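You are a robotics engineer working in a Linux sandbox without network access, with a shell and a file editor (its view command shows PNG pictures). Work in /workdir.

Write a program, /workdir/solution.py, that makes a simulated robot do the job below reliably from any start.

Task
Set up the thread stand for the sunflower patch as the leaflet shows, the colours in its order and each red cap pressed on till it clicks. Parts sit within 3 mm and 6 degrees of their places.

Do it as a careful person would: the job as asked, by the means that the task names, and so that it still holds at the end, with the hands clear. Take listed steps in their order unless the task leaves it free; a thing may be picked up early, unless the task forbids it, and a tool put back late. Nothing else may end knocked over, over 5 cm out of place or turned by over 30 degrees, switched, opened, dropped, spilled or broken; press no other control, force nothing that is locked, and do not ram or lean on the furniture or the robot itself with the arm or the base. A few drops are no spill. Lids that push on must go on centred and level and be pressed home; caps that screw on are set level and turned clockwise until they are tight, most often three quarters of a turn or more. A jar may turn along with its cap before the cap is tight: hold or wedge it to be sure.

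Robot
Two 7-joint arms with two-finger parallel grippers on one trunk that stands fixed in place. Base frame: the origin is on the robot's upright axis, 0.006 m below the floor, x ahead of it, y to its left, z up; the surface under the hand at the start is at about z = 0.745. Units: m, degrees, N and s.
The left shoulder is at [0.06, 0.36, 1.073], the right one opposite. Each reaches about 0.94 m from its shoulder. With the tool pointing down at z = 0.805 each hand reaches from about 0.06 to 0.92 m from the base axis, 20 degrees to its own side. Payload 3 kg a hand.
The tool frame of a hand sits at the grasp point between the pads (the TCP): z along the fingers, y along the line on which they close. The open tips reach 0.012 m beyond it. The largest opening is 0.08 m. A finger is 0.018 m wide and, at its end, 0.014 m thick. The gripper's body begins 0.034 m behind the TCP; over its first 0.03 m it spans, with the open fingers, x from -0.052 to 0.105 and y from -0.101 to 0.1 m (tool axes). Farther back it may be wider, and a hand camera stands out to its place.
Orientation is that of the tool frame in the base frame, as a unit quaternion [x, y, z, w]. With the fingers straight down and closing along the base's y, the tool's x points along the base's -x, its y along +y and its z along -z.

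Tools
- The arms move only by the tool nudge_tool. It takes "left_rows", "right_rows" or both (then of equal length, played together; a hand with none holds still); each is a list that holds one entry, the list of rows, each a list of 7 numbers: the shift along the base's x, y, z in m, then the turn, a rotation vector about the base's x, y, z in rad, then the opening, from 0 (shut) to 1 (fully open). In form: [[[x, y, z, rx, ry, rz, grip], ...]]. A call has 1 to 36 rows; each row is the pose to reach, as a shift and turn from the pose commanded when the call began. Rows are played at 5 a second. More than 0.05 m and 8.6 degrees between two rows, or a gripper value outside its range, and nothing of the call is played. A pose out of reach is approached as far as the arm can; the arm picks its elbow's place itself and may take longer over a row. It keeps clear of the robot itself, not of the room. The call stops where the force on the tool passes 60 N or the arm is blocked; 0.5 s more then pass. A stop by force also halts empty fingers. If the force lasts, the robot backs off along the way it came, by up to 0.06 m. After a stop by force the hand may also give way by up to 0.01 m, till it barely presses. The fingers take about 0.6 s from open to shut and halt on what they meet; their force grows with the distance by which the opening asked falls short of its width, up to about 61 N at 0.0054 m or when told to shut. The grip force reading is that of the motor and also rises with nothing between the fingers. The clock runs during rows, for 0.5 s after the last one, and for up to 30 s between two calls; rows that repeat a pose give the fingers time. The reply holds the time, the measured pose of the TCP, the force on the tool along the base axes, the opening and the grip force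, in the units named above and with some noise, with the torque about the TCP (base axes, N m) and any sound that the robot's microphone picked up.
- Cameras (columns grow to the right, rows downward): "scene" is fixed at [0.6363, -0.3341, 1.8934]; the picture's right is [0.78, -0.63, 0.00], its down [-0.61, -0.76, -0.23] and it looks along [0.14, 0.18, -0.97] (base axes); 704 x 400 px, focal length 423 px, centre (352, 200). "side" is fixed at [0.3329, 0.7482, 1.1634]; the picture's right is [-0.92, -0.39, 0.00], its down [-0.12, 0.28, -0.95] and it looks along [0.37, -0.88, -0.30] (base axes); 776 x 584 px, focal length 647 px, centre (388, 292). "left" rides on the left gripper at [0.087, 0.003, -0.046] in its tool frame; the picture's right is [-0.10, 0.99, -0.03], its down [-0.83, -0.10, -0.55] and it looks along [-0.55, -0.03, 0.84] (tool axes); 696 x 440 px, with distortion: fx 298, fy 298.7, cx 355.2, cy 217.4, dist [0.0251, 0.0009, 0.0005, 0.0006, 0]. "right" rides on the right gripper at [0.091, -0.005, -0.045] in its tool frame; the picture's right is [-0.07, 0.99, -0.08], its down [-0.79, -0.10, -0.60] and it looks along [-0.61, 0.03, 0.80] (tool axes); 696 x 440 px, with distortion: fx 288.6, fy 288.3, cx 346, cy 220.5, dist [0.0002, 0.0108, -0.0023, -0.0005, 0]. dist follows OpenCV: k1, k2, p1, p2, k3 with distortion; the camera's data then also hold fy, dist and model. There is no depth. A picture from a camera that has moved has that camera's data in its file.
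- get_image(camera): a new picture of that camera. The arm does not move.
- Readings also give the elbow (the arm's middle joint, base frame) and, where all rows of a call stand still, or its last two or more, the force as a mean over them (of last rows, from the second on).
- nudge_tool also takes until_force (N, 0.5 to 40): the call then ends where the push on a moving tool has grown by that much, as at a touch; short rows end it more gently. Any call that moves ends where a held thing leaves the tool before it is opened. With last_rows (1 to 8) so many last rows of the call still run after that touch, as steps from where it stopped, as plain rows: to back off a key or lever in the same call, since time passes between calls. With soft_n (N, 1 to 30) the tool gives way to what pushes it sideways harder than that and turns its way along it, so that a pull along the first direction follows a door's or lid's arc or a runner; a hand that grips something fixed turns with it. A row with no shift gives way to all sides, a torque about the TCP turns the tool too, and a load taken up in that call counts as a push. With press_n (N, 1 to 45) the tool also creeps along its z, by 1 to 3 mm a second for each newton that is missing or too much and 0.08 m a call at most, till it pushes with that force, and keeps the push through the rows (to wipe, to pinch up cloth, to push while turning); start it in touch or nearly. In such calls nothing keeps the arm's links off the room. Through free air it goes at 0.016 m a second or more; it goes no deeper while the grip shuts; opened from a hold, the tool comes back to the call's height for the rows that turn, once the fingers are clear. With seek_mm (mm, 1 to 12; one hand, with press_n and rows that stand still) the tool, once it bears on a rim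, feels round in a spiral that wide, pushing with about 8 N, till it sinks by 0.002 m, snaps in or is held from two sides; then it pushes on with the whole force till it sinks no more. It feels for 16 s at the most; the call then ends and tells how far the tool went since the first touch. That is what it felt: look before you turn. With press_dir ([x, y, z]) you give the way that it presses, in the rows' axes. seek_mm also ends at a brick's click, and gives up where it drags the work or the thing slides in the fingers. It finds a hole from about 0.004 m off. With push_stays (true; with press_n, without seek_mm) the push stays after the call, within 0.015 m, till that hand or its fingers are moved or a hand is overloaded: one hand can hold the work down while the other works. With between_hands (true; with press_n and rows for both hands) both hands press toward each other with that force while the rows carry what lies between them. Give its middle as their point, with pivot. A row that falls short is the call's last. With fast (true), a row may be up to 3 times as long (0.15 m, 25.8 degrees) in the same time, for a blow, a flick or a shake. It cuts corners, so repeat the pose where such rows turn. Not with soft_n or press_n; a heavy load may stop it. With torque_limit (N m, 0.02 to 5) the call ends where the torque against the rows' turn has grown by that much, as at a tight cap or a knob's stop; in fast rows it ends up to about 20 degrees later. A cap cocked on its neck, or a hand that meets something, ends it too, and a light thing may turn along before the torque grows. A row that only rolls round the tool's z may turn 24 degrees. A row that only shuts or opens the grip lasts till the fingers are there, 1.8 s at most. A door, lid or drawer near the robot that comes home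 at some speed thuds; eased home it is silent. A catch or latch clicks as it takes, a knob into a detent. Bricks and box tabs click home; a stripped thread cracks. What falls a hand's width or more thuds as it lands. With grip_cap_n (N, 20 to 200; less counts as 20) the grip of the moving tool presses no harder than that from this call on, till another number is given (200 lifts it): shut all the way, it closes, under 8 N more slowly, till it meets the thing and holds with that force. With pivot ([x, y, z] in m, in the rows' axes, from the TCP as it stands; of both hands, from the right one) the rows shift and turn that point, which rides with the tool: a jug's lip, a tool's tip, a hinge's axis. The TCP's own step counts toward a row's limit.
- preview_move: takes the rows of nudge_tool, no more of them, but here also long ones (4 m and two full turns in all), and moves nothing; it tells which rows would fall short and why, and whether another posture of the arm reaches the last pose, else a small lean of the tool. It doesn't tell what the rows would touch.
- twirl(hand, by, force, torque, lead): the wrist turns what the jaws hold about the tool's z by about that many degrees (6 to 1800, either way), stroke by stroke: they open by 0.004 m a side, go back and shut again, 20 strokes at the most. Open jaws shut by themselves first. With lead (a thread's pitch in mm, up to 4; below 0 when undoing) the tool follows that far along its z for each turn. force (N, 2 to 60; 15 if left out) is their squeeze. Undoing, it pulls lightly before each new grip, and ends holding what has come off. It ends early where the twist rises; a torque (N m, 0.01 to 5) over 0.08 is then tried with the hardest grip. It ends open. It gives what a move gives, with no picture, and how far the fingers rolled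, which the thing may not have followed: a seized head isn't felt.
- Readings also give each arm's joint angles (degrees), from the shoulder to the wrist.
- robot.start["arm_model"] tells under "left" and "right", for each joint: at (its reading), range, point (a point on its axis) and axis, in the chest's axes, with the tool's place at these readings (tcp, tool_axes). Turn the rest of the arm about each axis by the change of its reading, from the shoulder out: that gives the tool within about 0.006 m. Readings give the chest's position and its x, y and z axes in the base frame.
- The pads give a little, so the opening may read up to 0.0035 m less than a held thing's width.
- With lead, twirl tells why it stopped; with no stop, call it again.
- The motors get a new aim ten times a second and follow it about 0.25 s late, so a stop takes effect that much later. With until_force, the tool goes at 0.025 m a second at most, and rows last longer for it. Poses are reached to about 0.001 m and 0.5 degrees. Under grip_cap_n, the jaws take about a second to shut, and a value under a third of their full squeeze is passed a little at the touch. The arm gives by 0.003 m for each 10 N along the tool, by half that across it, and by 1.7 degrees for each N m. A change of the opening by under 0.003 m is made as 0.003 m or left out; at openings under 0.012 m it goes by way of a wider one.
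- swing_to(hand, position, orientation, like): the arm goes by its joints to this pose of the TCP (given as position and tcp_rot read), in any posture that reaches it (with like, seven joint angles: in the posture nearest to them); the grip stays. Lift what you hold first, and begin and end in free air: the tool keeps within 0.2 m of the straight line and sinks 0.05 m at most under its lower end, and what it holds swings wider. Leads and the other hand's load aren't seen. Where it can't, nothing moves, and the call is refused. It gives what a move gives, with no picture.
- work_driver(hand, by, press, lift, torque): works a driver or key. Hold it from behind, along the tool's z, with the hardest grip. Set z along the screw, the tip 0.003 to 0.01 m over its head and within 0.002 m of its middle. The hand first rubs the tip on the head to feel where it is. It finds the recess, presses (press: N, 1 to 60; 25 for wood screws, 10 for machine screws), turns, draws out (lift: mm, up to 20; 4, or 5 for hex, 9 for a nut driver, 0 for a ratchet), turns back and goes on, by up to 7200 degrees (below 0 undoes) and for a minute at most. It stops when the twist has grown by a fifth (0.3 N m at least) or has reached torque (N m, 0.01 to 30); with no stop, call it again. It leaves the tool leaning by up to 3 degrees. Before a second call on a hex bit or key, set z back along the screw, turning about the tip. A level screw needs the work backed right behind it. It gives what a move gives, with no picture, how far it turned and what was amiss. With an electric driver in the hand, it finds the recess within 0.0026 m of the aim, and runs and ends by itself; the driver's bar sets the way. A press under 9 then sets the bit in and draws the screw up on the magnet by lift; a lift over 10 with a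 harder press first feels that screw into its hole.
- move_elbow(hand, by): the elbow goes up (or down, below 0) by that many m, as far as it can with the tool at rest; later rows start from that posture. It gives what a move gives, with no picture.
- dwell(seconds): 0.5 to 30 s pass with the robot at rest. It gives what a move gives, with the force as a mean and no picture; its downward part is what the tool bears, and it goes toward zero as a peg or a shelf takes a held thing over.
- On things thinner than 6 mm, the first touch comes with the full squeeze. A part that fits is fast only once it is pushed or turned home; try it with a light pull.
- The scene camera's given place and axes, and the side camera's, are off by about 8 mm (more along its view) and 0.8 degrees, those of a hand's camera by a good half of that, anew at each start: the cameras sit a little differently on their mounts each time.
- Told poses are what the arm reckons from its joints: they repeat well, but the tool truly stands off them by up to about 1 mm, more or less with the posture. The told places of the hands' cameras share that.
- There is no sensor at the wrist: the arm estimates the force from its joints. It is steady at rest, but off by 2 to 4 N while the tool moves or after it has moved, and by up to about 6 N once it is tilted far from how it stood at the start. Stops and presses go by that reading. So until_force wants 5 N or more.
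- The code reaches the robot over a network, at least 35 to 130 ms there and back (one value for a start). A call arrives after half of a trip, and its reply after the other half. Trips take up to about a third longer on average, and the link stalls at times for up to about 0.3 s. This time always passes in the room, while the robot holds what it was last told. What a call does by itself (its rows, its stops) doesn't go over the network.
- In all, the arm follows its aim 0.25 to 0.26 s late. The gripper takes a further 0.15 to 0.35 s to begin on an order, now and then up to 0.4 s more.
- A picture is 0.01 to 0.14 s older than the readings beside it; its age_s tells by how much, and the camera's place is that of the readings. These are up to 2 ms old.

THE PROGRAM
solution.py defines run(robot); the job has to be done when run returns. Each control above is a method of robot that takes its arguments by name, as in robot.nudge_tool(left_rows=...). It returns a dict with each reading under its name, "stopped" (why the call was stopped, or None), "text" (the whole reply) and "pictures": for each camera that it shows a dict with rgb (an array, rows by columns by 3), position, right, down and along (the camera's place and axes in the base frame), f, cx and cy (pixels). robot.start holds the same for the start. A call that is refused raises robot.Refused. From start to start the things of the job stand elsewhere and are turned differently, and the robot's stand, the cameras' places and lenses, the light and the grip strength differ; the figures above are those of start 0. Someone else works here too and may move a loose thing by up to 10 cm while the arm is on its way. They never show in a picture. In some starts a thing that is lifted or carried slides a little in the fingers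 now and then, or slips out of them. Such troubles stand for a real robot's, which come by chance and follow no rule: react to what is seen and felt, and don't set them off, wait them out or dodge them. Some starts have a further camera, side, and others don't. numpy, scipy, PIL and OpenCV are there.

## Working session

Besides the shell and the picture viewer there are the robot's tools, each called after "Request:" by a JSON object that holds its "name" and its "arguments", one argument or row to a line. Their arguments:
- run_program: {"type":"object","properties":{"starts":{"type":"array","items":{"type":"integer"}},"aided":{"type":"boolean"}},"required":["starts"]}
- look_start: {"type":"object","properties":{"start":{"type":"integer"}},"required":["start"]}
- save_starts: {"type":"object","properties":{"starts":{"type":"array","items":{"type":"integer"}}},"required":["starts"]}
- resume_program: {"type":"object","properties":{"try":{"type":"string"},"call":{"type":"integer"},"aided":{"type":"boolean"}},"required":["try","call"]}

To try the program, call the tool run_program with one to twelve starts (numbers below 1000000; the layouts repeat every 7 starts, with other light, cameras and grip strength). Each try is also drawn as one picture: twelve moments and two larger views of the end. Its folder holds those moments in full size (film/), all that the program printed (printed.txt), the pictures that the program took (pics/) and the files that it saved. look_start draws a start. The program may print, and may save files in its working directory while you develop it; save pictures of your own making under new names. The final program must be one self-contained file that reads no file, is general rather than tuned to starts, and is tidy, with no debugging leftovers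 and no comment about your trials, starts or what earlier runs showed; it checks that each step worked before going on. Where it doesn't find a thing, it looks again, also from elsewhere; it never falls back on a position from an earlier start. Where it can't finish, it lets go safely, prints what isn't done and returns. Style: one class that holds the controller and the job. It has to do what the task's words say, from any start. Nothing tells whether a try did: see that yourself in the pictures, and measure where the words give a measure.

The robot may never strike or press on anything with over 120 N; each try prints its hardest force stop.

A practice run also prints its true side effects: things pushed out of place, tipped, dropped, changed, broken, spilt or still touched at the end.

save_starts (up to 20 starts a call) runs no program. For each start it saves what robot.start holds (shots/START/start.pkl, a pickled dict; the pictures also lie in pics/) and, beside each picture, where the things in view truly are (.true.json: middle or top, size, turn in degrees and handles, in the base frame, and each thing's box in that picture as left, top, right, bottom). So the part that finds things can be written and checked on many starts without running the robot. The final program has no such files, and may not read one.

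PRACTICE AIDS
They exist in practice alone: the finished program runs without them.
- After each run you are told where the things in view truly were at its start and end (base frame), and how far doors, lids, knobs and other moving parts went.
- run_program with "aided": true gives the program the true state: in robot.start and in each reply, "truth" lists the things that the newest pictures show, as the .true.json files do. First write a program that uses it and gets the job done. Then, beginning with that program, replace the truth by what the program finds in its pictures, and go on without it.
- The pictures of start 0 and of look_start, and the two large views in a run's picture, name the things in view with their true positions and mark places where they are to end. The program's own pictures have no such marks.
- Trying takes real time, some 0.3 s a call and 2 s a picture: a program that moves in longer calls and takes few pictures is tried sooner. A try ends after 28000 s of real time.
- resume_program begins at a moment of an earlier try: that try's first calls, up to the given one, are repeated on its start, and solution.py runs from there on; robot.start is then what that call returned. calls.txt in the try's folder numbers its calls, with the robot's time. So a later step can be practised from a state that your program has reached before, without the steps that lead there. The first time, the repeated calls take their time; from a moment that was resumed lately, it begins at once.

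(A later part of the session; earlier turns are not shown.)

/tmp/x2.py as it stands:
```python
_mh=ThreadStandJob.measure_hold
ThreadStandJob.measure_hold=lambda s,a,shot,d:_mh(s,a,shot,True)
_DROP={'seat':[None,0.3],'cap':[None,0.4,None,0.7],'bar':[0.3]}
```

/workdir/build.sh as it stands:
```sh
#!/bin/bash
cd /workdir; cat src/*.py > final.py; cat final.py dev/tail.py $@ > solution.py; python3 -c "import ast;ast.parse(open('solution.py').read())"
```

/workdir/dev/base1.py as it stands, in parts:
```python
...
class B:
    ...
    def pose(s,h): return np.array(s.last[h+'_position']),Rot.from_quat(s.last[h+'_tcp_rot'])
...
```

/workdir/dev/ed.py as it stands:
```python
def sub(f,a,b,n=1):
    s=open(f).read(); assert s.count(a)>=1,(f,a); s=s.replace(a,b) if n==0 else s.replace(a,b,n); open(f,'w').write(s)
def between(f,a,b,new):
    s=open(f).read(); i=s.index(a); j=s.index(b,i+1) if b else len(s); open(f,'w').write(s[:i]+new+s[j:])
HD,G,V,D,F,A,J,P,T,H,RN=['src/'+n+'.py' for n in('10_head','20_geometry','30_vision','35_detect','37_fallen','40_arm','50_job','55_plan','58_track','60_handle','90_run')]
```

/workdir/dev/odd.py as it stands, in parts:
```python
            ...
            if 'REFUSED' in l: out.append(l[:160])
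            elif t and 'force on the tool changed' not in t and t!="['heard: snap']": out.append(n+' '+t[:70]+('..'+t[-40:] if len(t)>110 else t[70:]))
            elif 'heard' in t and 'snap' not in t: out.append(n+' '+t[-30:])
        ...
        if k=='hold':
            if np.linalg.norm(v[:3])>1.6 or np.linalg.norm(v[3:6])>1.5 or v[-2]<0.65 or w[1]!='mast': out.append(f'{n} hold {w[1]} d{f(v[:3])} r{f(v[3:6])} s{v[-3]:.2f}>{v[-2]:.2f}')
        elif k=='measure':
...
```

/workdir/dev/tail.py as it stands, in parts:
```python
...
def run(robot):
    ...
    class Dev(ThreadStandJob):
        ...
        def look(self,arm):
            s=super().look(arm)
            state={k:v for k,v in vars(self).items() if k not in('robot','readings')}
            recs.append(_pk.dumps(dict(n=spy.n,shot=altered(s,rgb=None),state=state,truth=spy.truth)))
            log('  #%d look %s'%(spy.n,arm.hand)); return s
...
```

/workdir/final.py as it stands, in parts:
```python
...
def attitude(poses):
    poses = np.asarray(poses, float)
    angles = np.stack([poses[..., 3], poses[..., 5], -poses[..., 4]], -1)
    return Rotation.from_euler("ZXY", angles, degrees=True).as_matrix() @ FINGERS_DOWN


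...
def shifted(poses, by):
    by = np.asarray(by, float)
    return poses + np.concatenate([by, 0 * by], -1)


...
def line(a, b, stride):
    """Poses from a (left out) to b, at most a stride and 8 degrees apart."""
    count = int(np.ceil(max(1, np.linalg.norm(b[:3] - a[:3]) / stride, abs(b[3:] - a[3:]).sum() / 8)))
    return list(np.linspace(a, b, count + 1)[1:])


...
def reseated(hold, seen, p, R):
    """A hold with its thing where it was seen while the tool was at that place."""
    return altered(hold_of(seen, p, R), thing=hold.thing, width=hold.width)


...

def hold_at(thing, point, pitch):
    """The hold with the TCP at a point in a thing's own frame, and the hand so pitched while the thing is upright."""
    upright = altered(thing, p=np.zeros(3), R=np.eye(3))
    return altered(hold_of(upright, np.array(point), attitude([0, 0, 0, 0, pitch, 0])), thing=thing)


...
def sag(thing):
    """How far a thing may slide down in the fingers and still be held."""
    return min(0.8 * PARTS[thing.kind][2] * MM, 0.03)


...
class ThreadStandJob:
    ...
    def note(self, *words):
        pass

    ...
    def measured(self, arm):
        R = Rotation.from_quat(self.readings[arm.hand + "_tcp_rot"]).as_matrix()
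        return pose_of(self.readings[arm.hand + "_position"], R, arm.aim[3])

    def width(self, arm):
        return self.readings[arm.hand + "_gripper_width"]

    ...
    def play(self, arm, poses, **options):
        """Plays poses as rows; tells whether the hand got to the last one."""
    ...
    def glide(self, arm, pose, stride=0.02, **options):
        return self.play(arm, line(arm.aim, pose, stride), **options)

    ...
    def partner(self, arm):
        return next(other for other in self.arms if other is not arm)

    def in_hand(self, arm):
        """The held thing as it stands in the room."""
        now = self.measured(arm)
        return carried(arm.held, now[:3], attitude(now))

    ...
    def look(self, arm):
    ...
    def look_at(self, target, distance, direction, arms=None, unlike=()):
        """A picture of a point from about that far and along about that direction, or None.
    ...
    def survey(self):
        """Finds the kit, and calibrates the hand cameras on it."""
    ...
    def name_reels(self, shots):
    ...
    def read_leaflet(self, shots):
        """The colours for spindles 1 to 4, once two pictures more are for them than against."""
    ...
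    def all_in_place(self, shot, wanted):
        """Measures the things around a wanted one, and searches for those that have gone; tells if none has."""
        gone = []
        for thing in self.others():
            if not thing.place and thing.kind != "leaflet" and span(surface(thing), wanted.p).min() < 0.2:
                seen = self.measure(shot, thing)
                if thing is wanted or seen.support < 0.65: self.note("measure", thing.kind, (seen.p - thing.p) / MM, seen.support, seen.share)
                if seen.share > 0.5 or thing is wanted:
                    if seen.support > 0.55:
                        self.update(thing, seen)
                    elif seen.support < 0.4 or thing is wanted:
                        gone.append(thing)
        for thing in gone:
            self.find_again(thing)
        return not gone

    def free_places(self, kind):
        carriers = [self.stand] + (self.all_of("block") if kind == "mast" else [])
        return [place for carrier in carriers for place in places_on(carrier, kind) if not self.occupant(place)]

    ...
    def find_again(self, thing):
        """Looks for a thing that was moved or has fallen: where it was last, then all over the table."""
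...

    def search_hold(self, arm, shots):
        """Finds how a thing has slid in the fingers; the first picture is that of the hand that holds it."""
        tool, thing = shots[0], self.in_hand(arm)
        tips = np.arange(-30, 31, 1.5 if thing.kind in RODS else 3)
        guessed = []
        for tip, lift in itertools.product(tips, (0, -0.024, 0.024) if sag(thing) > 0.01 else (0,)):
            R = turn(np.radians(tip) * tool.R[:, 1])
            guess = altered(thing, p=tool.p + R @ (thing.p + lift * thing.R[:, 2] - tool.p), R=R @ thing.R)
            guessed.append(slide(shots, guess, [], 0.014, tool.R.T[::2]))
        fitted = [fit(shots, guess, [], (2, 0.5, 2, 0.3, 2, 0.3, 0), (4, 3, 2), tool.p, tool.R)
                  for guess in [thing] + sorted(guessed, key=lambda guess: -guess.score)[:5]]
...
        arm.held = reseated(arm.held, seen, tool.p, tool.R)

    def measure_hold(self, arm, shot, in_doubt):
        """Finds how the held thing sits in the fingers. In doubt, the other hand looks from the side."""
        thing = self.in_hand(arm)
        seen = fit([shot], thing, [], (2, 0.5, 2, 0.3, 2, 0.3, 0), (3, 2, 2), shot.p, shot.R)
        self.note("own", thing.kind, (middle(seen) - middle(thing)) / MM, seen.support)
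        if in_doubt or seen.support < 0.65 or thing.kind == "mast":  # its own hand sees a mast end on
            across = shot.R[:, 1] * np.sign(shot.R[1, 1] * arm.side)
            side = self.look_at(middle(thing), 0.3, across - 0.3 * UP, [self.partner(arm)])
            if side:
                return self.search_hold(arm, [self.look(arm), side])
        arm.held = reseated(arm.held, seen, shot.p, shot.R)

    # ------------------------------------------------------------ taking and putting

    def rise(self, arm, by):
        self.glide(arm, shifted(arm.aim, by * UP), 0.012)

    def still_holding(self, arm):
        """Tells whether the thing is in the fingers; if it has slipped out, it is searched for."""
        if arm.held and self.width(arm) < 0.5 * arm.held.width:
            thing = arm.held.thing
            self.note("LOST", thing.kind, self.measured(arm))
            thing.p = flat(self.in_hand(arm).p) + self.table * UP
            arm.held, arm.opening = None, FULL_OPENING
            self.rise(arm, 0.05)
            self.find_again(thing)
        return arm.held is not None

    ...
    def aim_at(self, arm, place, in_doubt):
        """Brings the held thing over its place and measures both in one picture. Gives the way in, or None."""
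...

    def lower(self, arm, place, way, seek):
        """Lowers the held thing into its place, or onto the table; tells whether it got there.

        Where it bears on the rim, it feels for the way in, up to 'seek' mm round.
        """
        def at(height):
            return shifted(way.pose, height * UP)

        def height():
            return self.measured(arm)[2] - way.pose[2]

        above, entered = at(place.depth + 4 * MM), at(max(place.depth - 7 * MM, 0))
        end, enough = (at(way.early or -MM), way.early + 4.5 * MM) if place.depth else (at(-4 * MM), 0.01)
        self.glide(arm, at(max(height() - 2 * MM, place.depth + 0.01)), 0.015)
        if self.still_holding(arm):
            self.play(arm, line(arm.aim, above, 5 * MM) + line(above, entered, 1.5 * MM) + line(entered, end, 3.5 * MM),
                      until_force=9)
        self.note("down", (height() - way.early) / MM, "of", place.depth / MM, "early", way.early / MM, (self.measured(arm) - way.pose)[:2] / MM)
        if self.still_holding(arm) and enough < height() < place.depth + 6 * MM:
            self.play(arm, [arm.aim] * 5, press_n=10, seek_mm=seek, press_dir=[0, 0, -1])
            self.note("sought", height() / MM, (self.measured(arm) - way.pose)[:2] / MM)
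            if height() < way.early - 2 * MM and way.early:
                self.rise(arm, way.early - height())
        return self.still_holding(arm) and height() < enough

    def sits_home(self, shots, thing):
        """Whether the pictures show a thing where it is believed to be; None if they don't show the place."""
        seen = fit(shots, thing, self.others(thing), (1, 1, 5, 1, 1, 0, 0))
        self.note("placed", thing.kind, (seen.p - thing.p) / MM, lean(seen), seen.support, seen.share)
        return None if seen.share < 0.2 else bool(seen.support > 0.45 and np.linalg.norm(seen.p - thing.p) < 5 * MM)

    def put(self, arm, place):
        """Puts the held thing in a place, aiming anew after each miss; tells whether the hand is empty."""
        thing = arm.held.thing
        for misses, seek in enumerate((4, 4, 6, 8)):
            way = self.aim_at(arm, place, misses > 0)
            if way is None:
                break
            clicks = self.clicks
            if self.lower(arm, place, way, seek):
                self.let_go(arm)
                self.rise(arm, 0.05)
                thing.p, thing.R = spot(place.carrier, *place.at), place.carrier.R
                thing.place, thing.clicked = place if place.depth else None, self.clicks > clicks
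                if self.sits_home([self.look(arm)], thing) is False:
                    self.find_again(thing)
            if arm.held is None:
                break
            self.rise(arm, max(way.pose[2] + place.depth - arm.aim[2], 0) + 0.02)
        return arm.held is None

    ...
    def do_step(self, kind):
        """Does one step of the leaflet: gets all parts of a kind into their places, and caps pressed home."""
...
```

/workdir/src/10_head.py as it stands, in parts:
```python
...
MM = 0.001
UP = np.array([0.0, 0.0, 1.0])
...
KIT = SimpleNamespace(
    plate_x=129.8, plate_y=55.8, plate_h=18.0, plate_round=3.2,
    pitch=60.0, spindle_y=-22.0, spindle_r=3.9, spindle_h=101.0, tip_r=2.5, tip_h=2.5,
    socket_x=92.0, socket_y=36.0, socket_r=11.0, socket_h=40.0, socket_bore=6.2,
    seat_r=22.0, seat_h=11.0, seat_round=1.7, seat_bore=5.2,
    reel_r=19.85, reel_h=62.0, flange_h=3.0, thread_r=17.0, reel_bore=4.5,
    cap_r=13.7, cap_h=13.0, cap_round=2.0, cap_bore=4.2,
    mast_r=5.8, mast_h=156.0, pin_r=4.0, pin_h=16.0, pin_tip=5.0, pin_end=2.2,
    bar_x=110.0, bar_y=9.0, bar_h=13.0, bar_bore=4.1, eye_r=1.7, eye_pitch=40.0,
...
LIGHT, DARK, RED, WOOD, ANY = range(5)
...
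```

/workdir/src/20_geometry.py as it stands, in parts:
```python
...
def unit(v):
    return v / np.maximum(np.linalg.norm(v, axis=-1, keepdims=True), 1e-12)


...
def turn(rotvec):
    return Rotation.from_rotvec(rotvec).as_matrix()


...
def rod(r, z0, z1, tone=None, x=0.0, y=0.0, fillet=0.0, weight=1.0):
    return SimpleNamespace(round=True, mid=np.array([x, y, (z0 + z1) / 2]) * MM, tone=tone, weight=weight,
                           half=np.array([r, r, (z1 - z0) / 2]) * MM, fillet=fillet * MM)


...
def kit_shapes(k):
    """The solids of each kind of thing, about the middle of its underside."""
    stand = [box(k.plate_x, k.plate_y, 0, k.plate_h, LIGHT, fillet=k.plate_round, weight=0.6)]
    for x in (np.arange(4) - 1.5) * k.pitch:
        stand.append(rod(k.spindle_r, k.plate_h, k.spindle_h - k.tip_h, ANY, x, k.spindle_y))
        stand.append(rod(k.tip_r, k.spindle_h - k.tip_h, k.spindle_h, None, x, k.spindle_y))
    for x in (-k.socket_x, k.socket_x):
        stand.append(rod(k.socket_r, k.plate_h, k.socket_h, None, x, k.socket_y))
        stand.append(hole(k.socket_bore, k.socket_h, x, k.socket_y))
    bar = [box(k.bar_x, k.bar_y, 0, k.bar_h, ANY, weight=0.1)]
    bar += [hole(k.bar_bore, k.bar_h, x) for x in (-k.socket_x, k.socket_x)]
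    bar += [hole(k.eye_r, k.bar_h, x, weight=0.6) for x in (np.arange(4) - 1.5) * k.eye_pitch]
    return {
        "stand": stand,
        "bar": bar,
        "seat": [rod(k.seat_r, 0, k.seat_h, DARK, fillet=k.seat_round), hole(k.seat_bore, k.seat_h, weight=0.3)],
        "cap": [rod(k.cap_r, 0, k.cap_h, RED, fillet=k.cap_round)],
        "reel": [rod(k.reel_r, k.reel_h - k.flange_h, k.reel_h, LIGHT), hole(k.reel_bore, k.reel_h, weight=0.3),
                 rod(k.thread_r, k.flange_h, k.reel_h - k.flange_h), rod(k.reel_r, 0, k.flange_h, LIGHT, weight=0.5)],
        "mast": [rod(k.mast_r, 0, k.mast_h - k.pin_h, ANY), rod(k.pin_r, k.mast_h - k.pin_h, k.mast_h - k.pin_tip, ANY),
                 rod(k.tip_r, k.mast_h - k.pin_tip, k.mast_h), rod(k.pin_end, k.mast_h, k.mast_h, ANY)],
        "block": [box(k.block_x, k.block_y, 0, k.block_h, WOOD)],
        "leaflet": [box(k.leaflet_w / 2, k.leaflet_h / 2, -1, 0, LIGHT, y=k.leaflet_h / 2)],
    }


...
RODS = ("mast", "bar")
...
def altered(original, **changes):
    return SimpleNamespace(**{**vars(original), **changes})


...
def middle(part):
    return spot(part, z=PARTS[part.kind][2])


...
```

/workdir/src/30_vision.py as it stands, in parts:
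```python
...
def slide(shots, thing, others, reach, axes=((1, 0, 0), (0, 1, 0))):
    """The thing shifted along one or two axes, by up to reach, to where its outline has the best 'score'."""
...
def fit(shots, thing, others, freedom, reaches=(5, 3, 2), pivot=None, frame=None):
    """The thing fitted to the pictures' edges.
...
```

View /workdir/v/a.jpg

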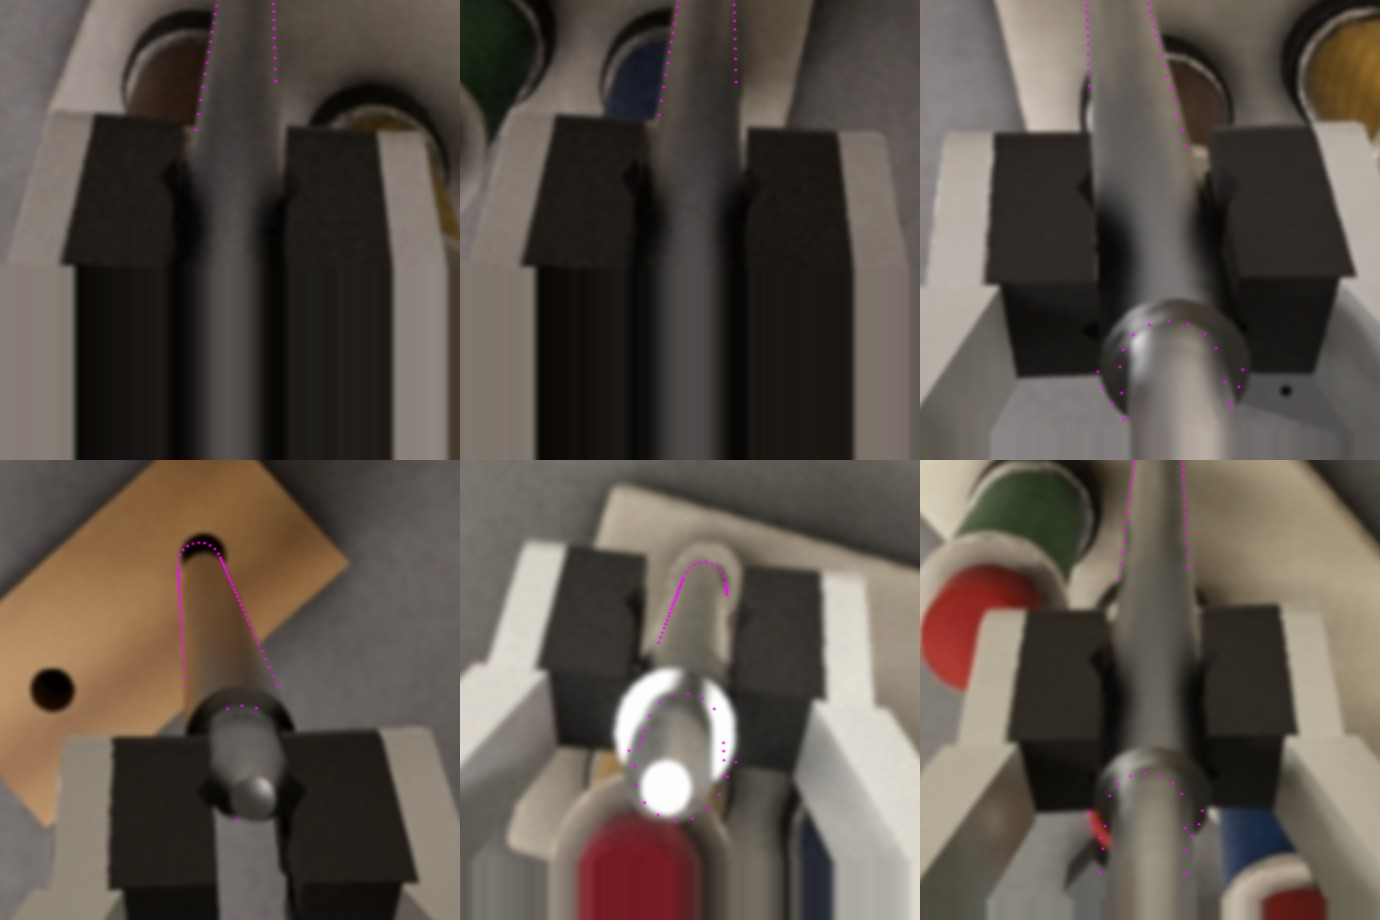

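```bash
cd /workdir && python3 - <<'E'
import sys; sys.path.insert(0,'dev')
from ed import *
sub(G,""", rod(k.pin_end, k.mast_h, k.mast_h, ANY)],""","""],""")
sub(HD,"pin_tip=5.0, pin_end=2.2,","pin_tip=5.0,")
between(T,"    def search_hold",None,'''    def search_hold(self, arm, shots):
        """Finds how a thing has slid in the fingers; the first picture is that of the hand that holds it.

        How far a mast has slid along itself hardly shows: that is left to touch.
        """
        tool, thing = shots[0], self.in_hand(arm)
        guessed = []
        for tip in np.arange(-30, 31, 1 if thing.kind in RODS else 3):
            R = turn(np.radians(tip) * tool.R[:, 1])
            for lift in (0, -0.02) if thing.kind == "reel" else (0,):
                guess = altered(thing, p=tool.p + R @ (thing.p + lift * thing.R[:, 2] - tool.p), R=R @ thing.R)
                axes = pad_axes(guess, tool.R).T[:1 if thing.kind == "mast" else 3:2]
                guessed.append(slide(shots, guess, [], 0.014, axes))
        fitted = [fit_held(shots, guess) for guess in [thing] + sorted(guessed, key=lambda guess: -guess.score)[:5]]
        seen = max(fitted, key=lambda seen: seen.evidence + 0.04 * (seen is fitted[0]))
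        self.note("hold", thing.kind, (middle(seen) - middle(thing)) / MM, np.degrees(Rotation.from_matrix(seen.R @ thing.R.T).as_rotvec() @ tool.R), fitted[0].evidence, seen.evidence, seen.support)
        arm.held = reseated(arm.held, seen, tool.p, tool.R)

    def measure_hold(self, arm, shot, in_doubt):
        """Finds how the held thing sits in the fingers. In doubt, the other hand looks from the side."""
        thing = self.in_hand(arm)
        seen = fit_held([shot], thing)
        self.note("own", thing.kind, (middle(seen) - middle(thing)) / MM, seen.support)
        if in_doubt or seen.support < 0.65 or thing.kind == "mast":  # its own hand sees a mast end on
            across = shot.R[:, 1] * np.sign(shot.R[1, 1] * arm.side)
            side = self.look_at(middle(thing), 0.3, across - 0.3 * UP, [self.partner(arm)])
            if side:
                return self.search_hold(arm, [self.look(arm), side])
        arm.held = reseated(arm.held, seen, shot.p, shot.R)

''')
sub(A,"def hold_at(",'''def pad_axes(thing, tool):
    """The ways that a held thing can slide: across itself, into the pads, along itself."""
    across = unit(np.cross(tool[:, 1], thing.R[:, 2] + 0.01 * tool[:, 2]))
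    return np.stack([across, tool[:, 1], np.cross(across, tool[:, 1])], 1)


def fit_held(shots, thing):
    """A held thing fitted to pictures, the first of which is that of the hand that holds it."""
    freedom = 2, 0.5, 2 * (thing.kind != "mast"), 0.3, 2, 0.3, 0
    return fit(shots, thing, [], freedom, (4, 3, 2), shots[0].p, pad_axes(thing, shots[0].R))


def hold_at(''')
between(H,"    def lower","    def sits_home",'''    def lower(self, arm, place, way, seek):
        """Lowers the held thing into its place, or onto the table; tells whether it got there.

        Where it bears on the rim, it feels for the way in, up to 'seek' mm round.
        """
        def at(height):
            return shifted(way.pose, height * UP)

        def height():
            return self.measured(arm)[2] - way.pose[2]

        above, entered = at(place.depth + 4 * MM), at(max(place.depth - 7 * MM, 0))
        end, enough = at(-4 * MM), 0.01
        if place.depth:
            end, enough = at(way.early or -MM), max(way.early + 4.5 * MM, place.depth - 0.045)
        self.glide(arm, at(max(height() - 2 * MM, place.depth + 0.01)), 0.015)
        if self.still_holding(arm):
            self.play(arm, line(arm.aim, above, 4 * MM) + line(above, entered, 1.5 * MM) + line(entered, end, 3.5 * MM),
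                      until_force=9)
        touch = height()
        self.note("down", (height() - way.early) / MM, "of", place.depth / MM, "early", way.early / MM, (self.measured(arm) - way.pose)[:2] / MM)
        if self.still_holding(arm) and place.depth and enough < touch < place.depth + sag(arm.held.thing) + 3 * MM:
            self.play(arm, [arm.aim] * 5, press_n=10, seek_mm=seek, press_dir=[0, 0, -1])
            self.note("sought", height() / MM, (self.measured(arm) - way.pose)[:2] / MM)
            enough += max(touch - place.depth, 0)
            if way.early and height() < way.early:
                self.rise(arm, way.early - height())
        return self.still_holding(arm) and height() < enough

''')
sub(H,'''        """Puts the held thing in a place, aiming anew after each miss; tells whether the hand is empty."""
        thing = arm.held.thing
        for misses, seek in enumerate((4, 4, 6, 8)):
            way = self.aim_at(arm, place, misses > 0)
            if way is None:
                break
            clicks = self.clicks
            if self.lower(arm, place, way, seek):''','''        """Puts the held thing in a place; tells whether the hand is empty.

        Every other try aims at the rim, whose touch tells how low the thing hangs.
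        """
        thing = arm.held.thing
        for misses, aside in enumerate((0, 2.5, 0, -2.5, 0)):
            way = self.aim_at(arm, place, misses > 0)
            if way is None:
                break
            way.pose = shifted(way.pose, aside * MM * attitude(way.pose)[:, 1])
            clicks = self.clicks
            if self.lower(arm, place, way, 4 + misses):''')
sub(H,'''            self.find_again(thing)
        return arm.held is not None
''','''            self.find_again(thing)
        elif arm.held and arm.held.thing.kind == "mast" and self.width(arm) < 0.8 * arm.held.width:
            axis, pin = arm.held.R[:, 2], (KIT.mast_h - 2) * MM * self.size  # it hangs by its pin
            arm.held = altered(arm.held, p=arm.held.p - axis * (arm.held.p @ axis + pin), width=self.width(arm))
        return arm.held is not None
''')
sub(H,"self.width(arm) < 0.5 * arm.held.width","self.width(arm) < 0.4 * arm.held.width")
s=open('dev/odd.py').read()
s=s.replace("or v[-2]<0.65 or w[1]!='mast'","or v[-2]<0.15").replace("elif t and 'force on","elif t and 'it sank and' not in t and 'force on")
open('dev/odd.py','w').write(s)
E
./build.sh /tmp/x2.py; export OMP_NUM_THREADS=1; python3 dev/held.py 009_start17:220:345 | cut -c1-100
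```

```text
221 mast err before [-0.  1.  0.] after [-1.  1.  0.] tilt 0 0.1 sup 0.23>0.23 0.3s
237 mast err before [  3.   1. -26.] after [ -2.   1. -26.] tilt 3 2.7 sup 0.10>0.18 0.3s
246 mast err before [  4.   1. -27.] after [ -1.   1. -27.] tilt 3 2.5 sup 0.00>0.23 0.2s
252 mast err before [ -1.   1. -33.] after [ -1.   2. -33.] tilt 1 0.2 sup 0.14>0.14 0.3s
261 mast err before [ -6.   0. -31.] after [ -4.   1. -30.] tilt 5 5.2 sup 0.03>0.14 0.3s
270 mast err before [ -4.   1. -30.] after [ -3.   1. -30.] tilt 4 3.9 sup 0.08>0.13 0.3s
279 mast err before [ -2.   2. -28.] after [ -1.   2. -28.] tilt 3 2.3 sup 0.05>0.15 0.3s
288 mast err before [ -1.   2. -28.] after [ -2.   2. -27.] tilt 2 1.8 sup 0.13>0.19 0.3s
297 mast err before [ -2.   1. -28.] after [ -2.   1. -27.] tilt 4 3.0 sup 0.08>0.17 0.3s
306 mast err before [  1.   1. -28.] after [  0.   1. -28.] tilt 1 0.5 sup 0.17>0.17 0.3s
312 mast err before [  1.   1. -12.] after [ -1.   1. -12.] tilt 2 1.5 sup 0.14>0.27 0.2s
321 mast err before [ -1.   1. -13.] after [  0.   1. -13.] tilt 3 1.0 sup 0.12>0.12 0.2s
330 mast err before [ -2.   1. -15.] after [ -1.   1. -15.] tilt 3 1.2 sup 0.08>0.13 0.3s
339 mast err before [  1.   2. -17.] after [  0.   1. -17.] tilt 0 0.7 sup 0.18>0.18 0.3s
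```

```bash
cd /workdir && cat > /tmp/x3.py <<'E'
_DROP={}
def _experiment(job):
    shots=job.survey(); job.name_reels(shots); job.order=job.read_leaflet(shots)
    rng=np.random.default_rng(int(abs(job.stand.p[0])*1e6))
    for kind in _KINDS:
        _DROP[kind]=[rng.uniform(0.15,0.6)]
        w=job.wanted
        if kind not in RODS: job.wanted=lambda k:w(k)[:1]
        try: job.do_step(kind)
        except Exception: job.note(_tb.format_exc())
        job.wanted=w
_KINDS=['seat','reel','cap','mast','bar']
E
./build.sh /tmp/x3.py
```

```text
(no output)
```

Request:
{"name": "run_program", "arguments": {
  "starts": [0,1,2,3,4,5],
  "aided": true
}}

```text
start 0: the program ran to its end; ended at 99 s after 36 calls; force stops 0; side effects: none; picture: runs/012_start0/film.png
truly, at the start (base frame, m): thread stand base middle [0.8, -0.06, 0.794], turned -123.0 degrees; reel seat middle [0.691, -0.264, 0.751], turned -146.0 degrees; brown embroidery reel middle [0.704, 0.26, 0.775], turned -133.0 degrees; reel seat middle [0.525, -0.393, 0.751], turned -112.0 degrees; yellow embroidery reel middle [0.897, 0.197, 0.775], turned -112.0 degrees; reel seat middle [0.585, -0.316, 0.751], turned -66.0 degrees; green embroidery reel middle [0.627, 0.025, 0.775], turned -105.0 degrees; reel seat middle [0.647, -0.368, 0.751], turned -87.0 degrees; blue embroidery reel middle [0.828, 0.132, 0.775], turned -98.0 degrees; guide mast middle [0.897, -0.375, 0.828], turned 45.0 degrees; guide mast middle [0.85, -0.408, 0.828], turned -57.0 degrees; thread guide bar middle [0.606, -0.115, 0.752], turned -125.0 degrees; reel cap middle [0.797, -0.26, 0.752], turned -107.0 degrees; reel cap middle [0.773, -0.302, 0.752], turned -133.0 degrees; reel cap middle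 [0.733, -0.396, 0.752], turned -104.0 degrees; reel cap middle [0.729, -0.488, 0.752], turned -87.0 degrees
truly, at the end (base frame, m): thread stand base middle [0.8, -0.06, 0.794], turned -123.0 degrees; reel seat middle [0.691, -0.264, 0.751], turned -146.0 degrees; brown embroidery reel middle [0.704, 0.26, 0.775], turned -133.0 degrees; reel seat middle [0.525, -0.393, 0.751], turned -112.0 degrees; yellow embroidery reel middle [0.897, 0.197, 0.775], turned -112.0 degrees; reel seat middle [0.585, -0.316, 0.751], turned -66.0 degrees; green embroidery reel middle [0.627, 0.025, 0.775], turned -105.0 degrees; reel seat middle [0.647, -0.368, 0.751], turned -87.0 degrees; blue embroidery reel middle [0.828, 0.132, 0.775], turned -98.0 degrees; guide mast middle [0.897, -0.375, 0.828], turned 45.0 degrees; guide mast middle [0.85, -0.408, 0.828], turned -57.0 degrees; thread guide bar middle [0.606, -0.115, 0.752], turned -125.0 degrees; reel cap middle [0.797, -0.26, 0.752], turned -107.0 degrees; reel cap middle [0.773, -0.302, 0.752], turned -133.0 degrees; reel cap middle [0.733, -0.396, 0.752], turned -104.0 degrees; reel cap middle [0.729, -0.488, 0.752], turned -87.0 degrees

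start 1: the program ran to its end; ended at 90 s after 35 calls; force stops 0; side effects: none; picture: runs/012_start1/film.png
truly, at the start (base frame, m): thread stand base middle [0.768, 0.183, 0.78], turned -90.0 degrees; reel seat middle [0.584, 0.03, 0.736], turned -120.0 degrees; brown embroidery reel middle [0.716, 0.482, 0.761], turned -110.0 degrees; reel seat middle [0.626, -0.179, 0.736], turned -88.0 degrees; yellow embroidery reel middle [0.829, 0.418, 0.761], turned -65.0 degrees; reel seat middle [0.625, -0.058, 0.736], turned -65.0 degrees; green embroidery reel middle [0.594, 0.378, 0.761], turned -111.0 degrees; reel seat middle [0.72, -0.228, 0.736], turned -108.0 degrees; blue embroidery reel middle [0.717, 0.367, 0.761], turned -78.0 degrees; guide mast middle [0.856, -0.101, 0.814], turned 22.0 degrees; guide mast middle [0.876, -0.156, 0.814], turned 102.0 degrees; thread guide bar middle [0.59, 0.205, 0.737], turned -85.0 degrees; reel cap middle [0.737, -0.048, 0.737], turned -125.0 degrees; reel cap middle [0.742, 0.005, 0.737], turned -75.0 degrees; reel cap middle [0.796, -0.058, 0.737], turned -36.0 degrees; reel cap middle [0.785, -0.192, 0.737], turned -71.0 degrees
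truly, at the end (base frame, m): thread stand base middle [0.768, 0.183, 0.78], turned -90.0 degrees; reel seat middle [0.584, 0.03, 0.736], turned -120.0 degrees; brown embroidery reel middle [0.716, 0.482, 0.761], turned -110.0 degrees; reel seat middle [0.626, -0.179, 0.736], turned -88.0 degrees; yellow embroidery reel middle [0.829, 0.418, 0.761], turned -65.0 degrees; reel seat middle [0.625, -0.058, 0.736], turned -65.0 degrees; green embroidery reel middle [0.594, 0.378, 0.761], turned -111.0 degrees; reel seat middle [0.72, -0.228, 0.736], turned -108.0 degrees; blue embroidery reel middle [0.717, 0.367, 0.761], turned -78.0 degrees; guide mast middle [0.856, -0.101, 0.814], turned 22.0 degrees; guide mast middle [0.876, -0.156, 0.814], turned 102.0 degrees; thread guide bar middle [0.59, 0.205, 0.737], turned -85.0 degrees; reel cap middle [0.737, -0.048, 0.737], turned -125.0 degrees; reel cap middle [0.742, 0.005, 0.737], turned -75.0 degrees; reel cap middle [0.796, -0.058, 0.737], turned -36.0 degrees; reel cap middle [0.785, -0.192, 0.737], turned -71.0 degrees

start 2: the program ran to its end; ended at 89 s after 34 calls; force stops 0; side effects: none; picture: runs/012_start2/film.png
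truly, at the start (base frame, m): thread stand base middle [0.782, -0.091, 0.787], turned -131.0 degrees; reel seat middle [0.56, -0.301, 0.743], turned -121.0 degrees; green embroidery reel middle [0.735, 0.117, 0.768], turned -63.0 degrees; reel seat middle [0.585, -0.384, 0.743], turned -112.0 degrees; brown embroidery reel middle [0.784, 0.249, 0.768], turned -90.0 degrees; reel seat middle [0.687, -0.334, 0.743], turned -87.0 degrees; blue embroidery reel middle [0.878, 0.091, 0.768], turned -92.0 degrees; reel seat middle [0.651, -0.442, 0.743], turned -101.0 degrees; yellow embroidery reel middle [0.924, 0.198, 0.768], turned -88.0 degrees; guide mast middle [0.848, -0.41, 0.822], turned 52.0 degrees; guide mast middle [0.848, -0.469, 0.822], turned 9.0 degrees; thread guide bar middle [0.624, -0.133, 0.744], turned -122.0 degrees; reel cap middle [0.839, -0.294, 0.744], turned -53.0 degrees; reel cap middle [0.76, -0.267, 0.744], turned -75.0 degrees; reel cap middle [0.634, -0.307, 0.744], turned -99.0 degrees; reel cap middle [0.715, -0.491, 0.744], turned -54.0 degrees
truly, at the end (base frame, m): thread stand base middle [0.782, -0.091, 0.787], turned -131.0 degrees; reel seat middle [0.56, -0.301, 0.743], turned -121.0 degrees; green embroidery reel middle [0.735, 0.117, 0.768], turned -63.0 degrees; reel seat middle [0.585, -0.384, 0.743], turned -112.0 degrees; brown embroidery reel middle [0.784, 0.249, 0.768], turned -90.0 degrees; reel seat middle [0.687, -0.334, 0.743], turned -87.0 degrees; blue embroidery reel middle [0.878, 0.091, 0.768], turned -92.0 degrees; reel seat middle [0.651, -0.442, 0.743], turned -101.0 degrees; yellow embroidery reel middle [0.924, 0.198, 0.768], turned -88.0 degrees; guide mast middle [0.848, -0.41, 0.822], turned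 52.0 degrees; guide mast middle [0.848, -0.469, 0.822], turned 9.0 degrees; thread guide bar middle [0.624, -0.133, 0.744], turned -122.0 degrees; reel cap middle [0.839, -0.294, 0.744], turned -53.0 degrees; reel cap middle [0.76, -0.267, 0.744], turned -75.0 degrees; reel cap middle [0.634, -0.307, 0.744], turned -99.0 degrees; reel cap middle [0.715, -0.491, 0.744], turned -54.0 degrees

start 3: the program ran to its end; ended at 84 s after 34 calls; force stops 0; side effects: none; picture: runs/012_start3/film.png
truly, at the start (base frame, m): thread stand base middle [0.808, -0.103, 0.786], turned -73.0 degrees; reel seat middle [0.538, -0.237, 0.741], turned -120.0 degrees; brown embroidery reel middle [0.646, 0.163, 0.767], turned -115.0 degrees; reel seat middle [0.538, -0.351, 0.741], turned -104.0 degrees; yellow embroidery reel middle [0.785, 0.186, 0.767], turned -57.0 degrees; reel seat middle [0.621, -0.356, 0.741], turned -90.0 degrees; blue embroidery reel middle [0.702, 0.121, 0.767], turned -134.0 degrees; reel seat middle [0.584, -0.428, 0.741], turned -93.0 degrees; green embroidery reel middle [0.615, 0.069, 0.767], turned -86.0 degrees; guide mast middle [0.866, -0.357, 0.822], turned -177.0 degrees; guide mast middle [0.883, -0.415, 0.822], turned 35.0 degrees; thread guide bar middle [0.652, -0.134, 0.742], turned -104.0 degrees; reel cap middle [0.741, -0.314, 0.742], turned -135.0 degrees; reel cap middle [0.687, -0.37, 0.742], turned -91.0 degrees; reel cap middle [0.695, -0.43, 0.742], turned -115.0 degrees; reel cap middle [0.724, -0.524, 0.742], turned -51.0 degrees
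truly, at the end (base frame, m): thread stand base middle [0.808, -0.103, 0.786], turned -73.0 degrees; reel seat middle [0.538, -0.237, 0.741], turned -120.0 degrees; brown embroidery reel middle [0.646, 0.163, 0.767], turned -115.0 degrees; reel seat middle [0.538, -0.351, 0.741], turned -104.0 degrees; yellow embroidery reel middle [0.785, 0.186, 0.767], turned -57.0 degrees; reel seat middle [0.621, -0.356, 0.741], turned -90.0 degrees; blue embroidery reel middle [0.702, 0.121, 0.767], turned -134.0 degrees; reel seat middle [0.584, -0.428, 0.741], turned -93.0 degrees; green embroidery reel middle [0.615, 0.069, 0.767], turned -86.0 degrees; guide mast middle [0.866, -0.357, 0.822], turned -177.0 degrees; guide mast middle [0.883, -0.415, 0.822], turned 35.0 degrees; thread guide bar middle [0.652, -0.134, 0.742], turned -104.0 degrees; reel cap middle [0.741, -0.314, 0.742], turned -135.0 degrees; reel cap middle [0.687, -0.37, 0.742], turned -91.0 degrees; reel cap middle [0.695, -0.43, 0.742], turned -115.0 degrees; reel cap middle [0.724, -0.524, 0.742], turned -51.0 degrees

start 4: the program ran to its end; ended at 102 s after 35 calls; force stops 0; side effects: none; picture: runs/012_start4/film.png
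truly, at the start (base frame, m): thread stand base middle [0.77, -0.036, 0.797], turned -87.0 degrees; reel seat middle [0.686, -0.215, 0.754], turned -117.0 degrees; yellow embroidery reel middle [0.867, 0.213, 0.778], turned -89.0 degrees; reel seat middle [0.579, -0.349, 0.754], turned -86.0 degrees; blue embroidery reel middle [0.677, 0.099, 0.778], turned -111.0 degrees; reel seat middle [0.614, -0.284, 0.754], turned -82.0 degrees; brown embroidery reel middle [0.787, 0.227, 0.778], turned -147.0 degrees; reel seat middle [0.643, -0.431, 0.754], turned -117.0 degrees; green embroidery reel middle [0.676, 0.202, 0.778], turned -115.0 degrees; guide mast middle [0.925, -0.332, 0.832], turned -145.0 degrees; guide mast middle [0.897, -0.383, 0.832], turned 105.0 degrees; thread guide bar middle [0.62, -0.091, 0.754], turned -79.0 degrees; reel cap middle [0.812, -0.262, 0.754], turned -136.0 degrees; reel cap middle [0.74, -0.256, 0.754], turned -67.0 degrees; reel cap middle [0.802, -0.407, 0.754], turned -120.0 degrees; reel cap middle [0.801, -0.469, 0.754], turned -90.0 degrees
truly, at the end (base frame, m): thread stand base middle [0.77, -0.036, 0.797], turned -87.0 degrees; reel seat middle [0.686, -0.215, 0.754], turned -117.0 degrees; yellow embroidery reel middle [0.867, 0.213, 0.778], turned -89.0 degrees; reel seat middle [0.579, -0.349, 0.754], turned -86.0 degrees; blue embroidery reel middle [0.677, 0.099, 0.778], turned -111.0 degrees; reel seat middle [0.614, -0.284, 0.754], turned -82.0 degrees; brown embroidery reel middle [0.787, 0.227, 0.778], turned -147.0 degrees; reel seat middle [0.643, -0.431, 0.754], turned -117.0 degrees; green embroidery reel middle [0.676, 0.202, 0.778], turned -115.0 degrees; guide mast middle [0.925, -0.332, 0.832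], turned -145.0 degrees; guide mast middle [0.897, -0.383, 0.832], turned 105.0 degrees; thread guide bar middle [0.62, -0.091, 0.754], turned -79.0 degrees; reel cap middle [0.812, -0.262, 0.754], turned -136.0 degrees; reel cap middle [0.74, -0.256, 0.754], turned -67.0 degrees; reel cap middle [0.802, -0.407, 0.754], turned -120.0 degrees; reel cap middle [0.801, -0.469, 0.754], turned -90.0 degrees

start 5: the program ran to its end; ended at 91 s after 34 calls; force stops 0; side effects: none; picture: runs/012_start5/film.png
truly, at the start (base frame, m): thread stand base middle [0.775, -0.109, 0.779], turned -103.0 degrees; reel seat middle [0.558, -0.302, 0.737], turned -107.0 degrees; brown embroidery reel middle [0.7, 0.214, 0.761], turned -75.0 degrees; reel seat middle [0.551, -0.415, 0.737], turned -101.0 degrees; yellow embroidery reel middle [0.826, 0.227, 0.761], turned -105.0 degrees; reel seat middle [0.633, -0.295, 0.737], turned -86.0 degrees; green embroidery reel middle [0.608, 0.067, 0.761], turned -75.0 degrees; reel seat middle [0.651, -0.402, 0.737], turned -109.0 degrees; blue embroidery reel middle [0.771, 0.076, 0.761], turned -74.0 degrees; guide mast middle [0.835, -0.383, 0.812], turned -90.0 degrees; guide mast middle [0.815, -0.437, 0.812], turned 15.0 degrees; thread guide bar middle [0.591, -0.126, 0.738], turned -101.0 degrees; reel cap middle [0.718, -0.282, 0.738], turned -73.0 degrees; reel cap middle [0.717, -0.339, 0.738], turned -77.0 degrees; reel cap middle [0.724, -0.41, 0.738], turned -127.0 degrees; reel cap middle [0.724, -0.503, 0.738], turned -122.0 degrees
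truly, at the end (base frame, m): thread stand base middle [0.775, -0.109, 0.779], turned -103.0 degrees; reel seat middle [0.558, -0.302, 0.737], turned -107.0 degrees; brown embroidery reel middle [0.7, 0.214, 0.761], turned -75.0 degrees; reel seat middle [0.551, -0.415, 0.737], turned -101.0 degrees; yellow embroidery reel middle [0.826, 0.227, 0.761], turned -105.0 degrees; reel seat middle [0.633, -0.295, 0.737], turned -86.0 degrees; green embroidery reel middle [0.608, 0.067, 0.761], turned -75.0 degrees; reel seat middle [0.651, -0.402, 0.737], turned -109.0 degrees; blue embroidery reel middle [0.771, 0.076, 0.761], turned -74.0 degrees; guide mast middle [0.835, -0.383, 0.812], turned -90.0 degrees; guide mast middle [0.815, -0.437, 0.812], turned 15.0 degrees; thread guide bar middle [0.591, -0.126, 0.738], turned -101.0 degrees; reel cap middle [0.718, -0.282, 0.738], turned -73.0 degrees; reel cap middle [0.717, -0.339, 0.738], turned -77.0 degrees; reel cap middle [0.724, -0.41, 0.738], turned -127.0 degrees; reel cap middle [0.724, -0.503, 0.738], turned -122.0 degrees
```

```bash
cd /workdir; python3 dev/odd.py runs/012_*
```

```text
== 012_start0 #25 AttributeError: Can't get local object '_experiment.<locals>.<lambda>' | #25  | #28 AttributeError: Can't get local object '_experiment.<locals>.<lambda>' | #28  | #31 AttributeError: Can't get local object '_experiment.<locals>.<lambda>' | #31  | #33 AttributeError: Can't get local object 'run.<locals>.Dev' | #33  | #35 AttributeError: Can't get local object 'run.<locals>.Dev' | #35 
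== 012_start1 #24 AttributeError: Can't get local object '_experiment.<locals>.<lambda>' | #24  | #26 AttributeError: Can't get local object '_experiment.<locals>.<lambda>' | #26  | #28 AttributeError: Can't get local object '_experiment.<locals>.<lambda>' | #28  | #28 plan mast r c0.5 h-0 p35 STOP | #31 AttributeError: Can't get local object 'run.<locals>.Dev' | #31  | #34 AttributeError: Can't get local object 'run.<locals>.Dev' | #34 
== 012_start2 #24 AttributeError: Can't get local object '_experiment.<locals>.<lambda>' | #24  | #26 AttributeError: Can't get local object '_experiment.<locals>.<lambda>' | #26  | #29 AttributeError: Can't get local object '_experiment.<locals>.<lambda>' | #29  | #31 AttributeError: Can't get local object 'run.<locals>.Dev' | #31  | #33 AttributeError: Can't get local object 'run.<locals>.Dev' | #33 
== 012_start3 #24 AttributeError: Can't get local object '_experiment.<locals>.<lambda>' | #24  | #26 AttributeError: Can't get local object '_experiment.<locals>.<lambda>' | #26  | #29 AttributeError: Can't get local object '_experiment.<locals>.<lambda>' | #29  | #31 AttributeError: Can't get local object 'run.<locals>.Dev' | #31  | #31 plan bar r c4.6 h-104 p10 | #33 AttributeError: Can't get local object 'run.<locals>.Dev' | #33 
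== 012_start4 #25 AttributeError: Can't get local object '_experiment.<locals>.<lambda>' | #25  | #27 AttributeError: Can't get local object '_experiment.<locals>.<lambda>' | #27  | #30 AttributeError: Can't get local object '_experiment.<locals>.<lambda>' | #30  | #32 AttributeError: Can't get local object 'run.<locals>.Dev' | #32  | #34 AttributeError: Can't get local object 'run.<locals>.Dev' | #34 
== 012_start5 #25 AttributeError: Can't get local object '_experiment.<locals>.<lambda>' | #25  | #27 AttributeError: Can't get local object '_experiment.<locals>.<lambda>' | #27  | #29 AttributeError: Can't get local object '_experiment.<locals>.<lambda>' | #29  | #31 AttributeError: Can't get local object 'run.<locals>.Dev' | #31  | #33 AttributeError: Can't get local object 'run.<locals>.Dev' | #33 
```

```bash
cd /workdir && sed -i "s/not in('robot','readings')/not in('robot','readings','wanted')/" dev/tail.py && ./build.sh /tmp/x3.py; rm -rf runs/012_* runs/010_* runs/00[2-7]_*
```

```text
(no output)
```

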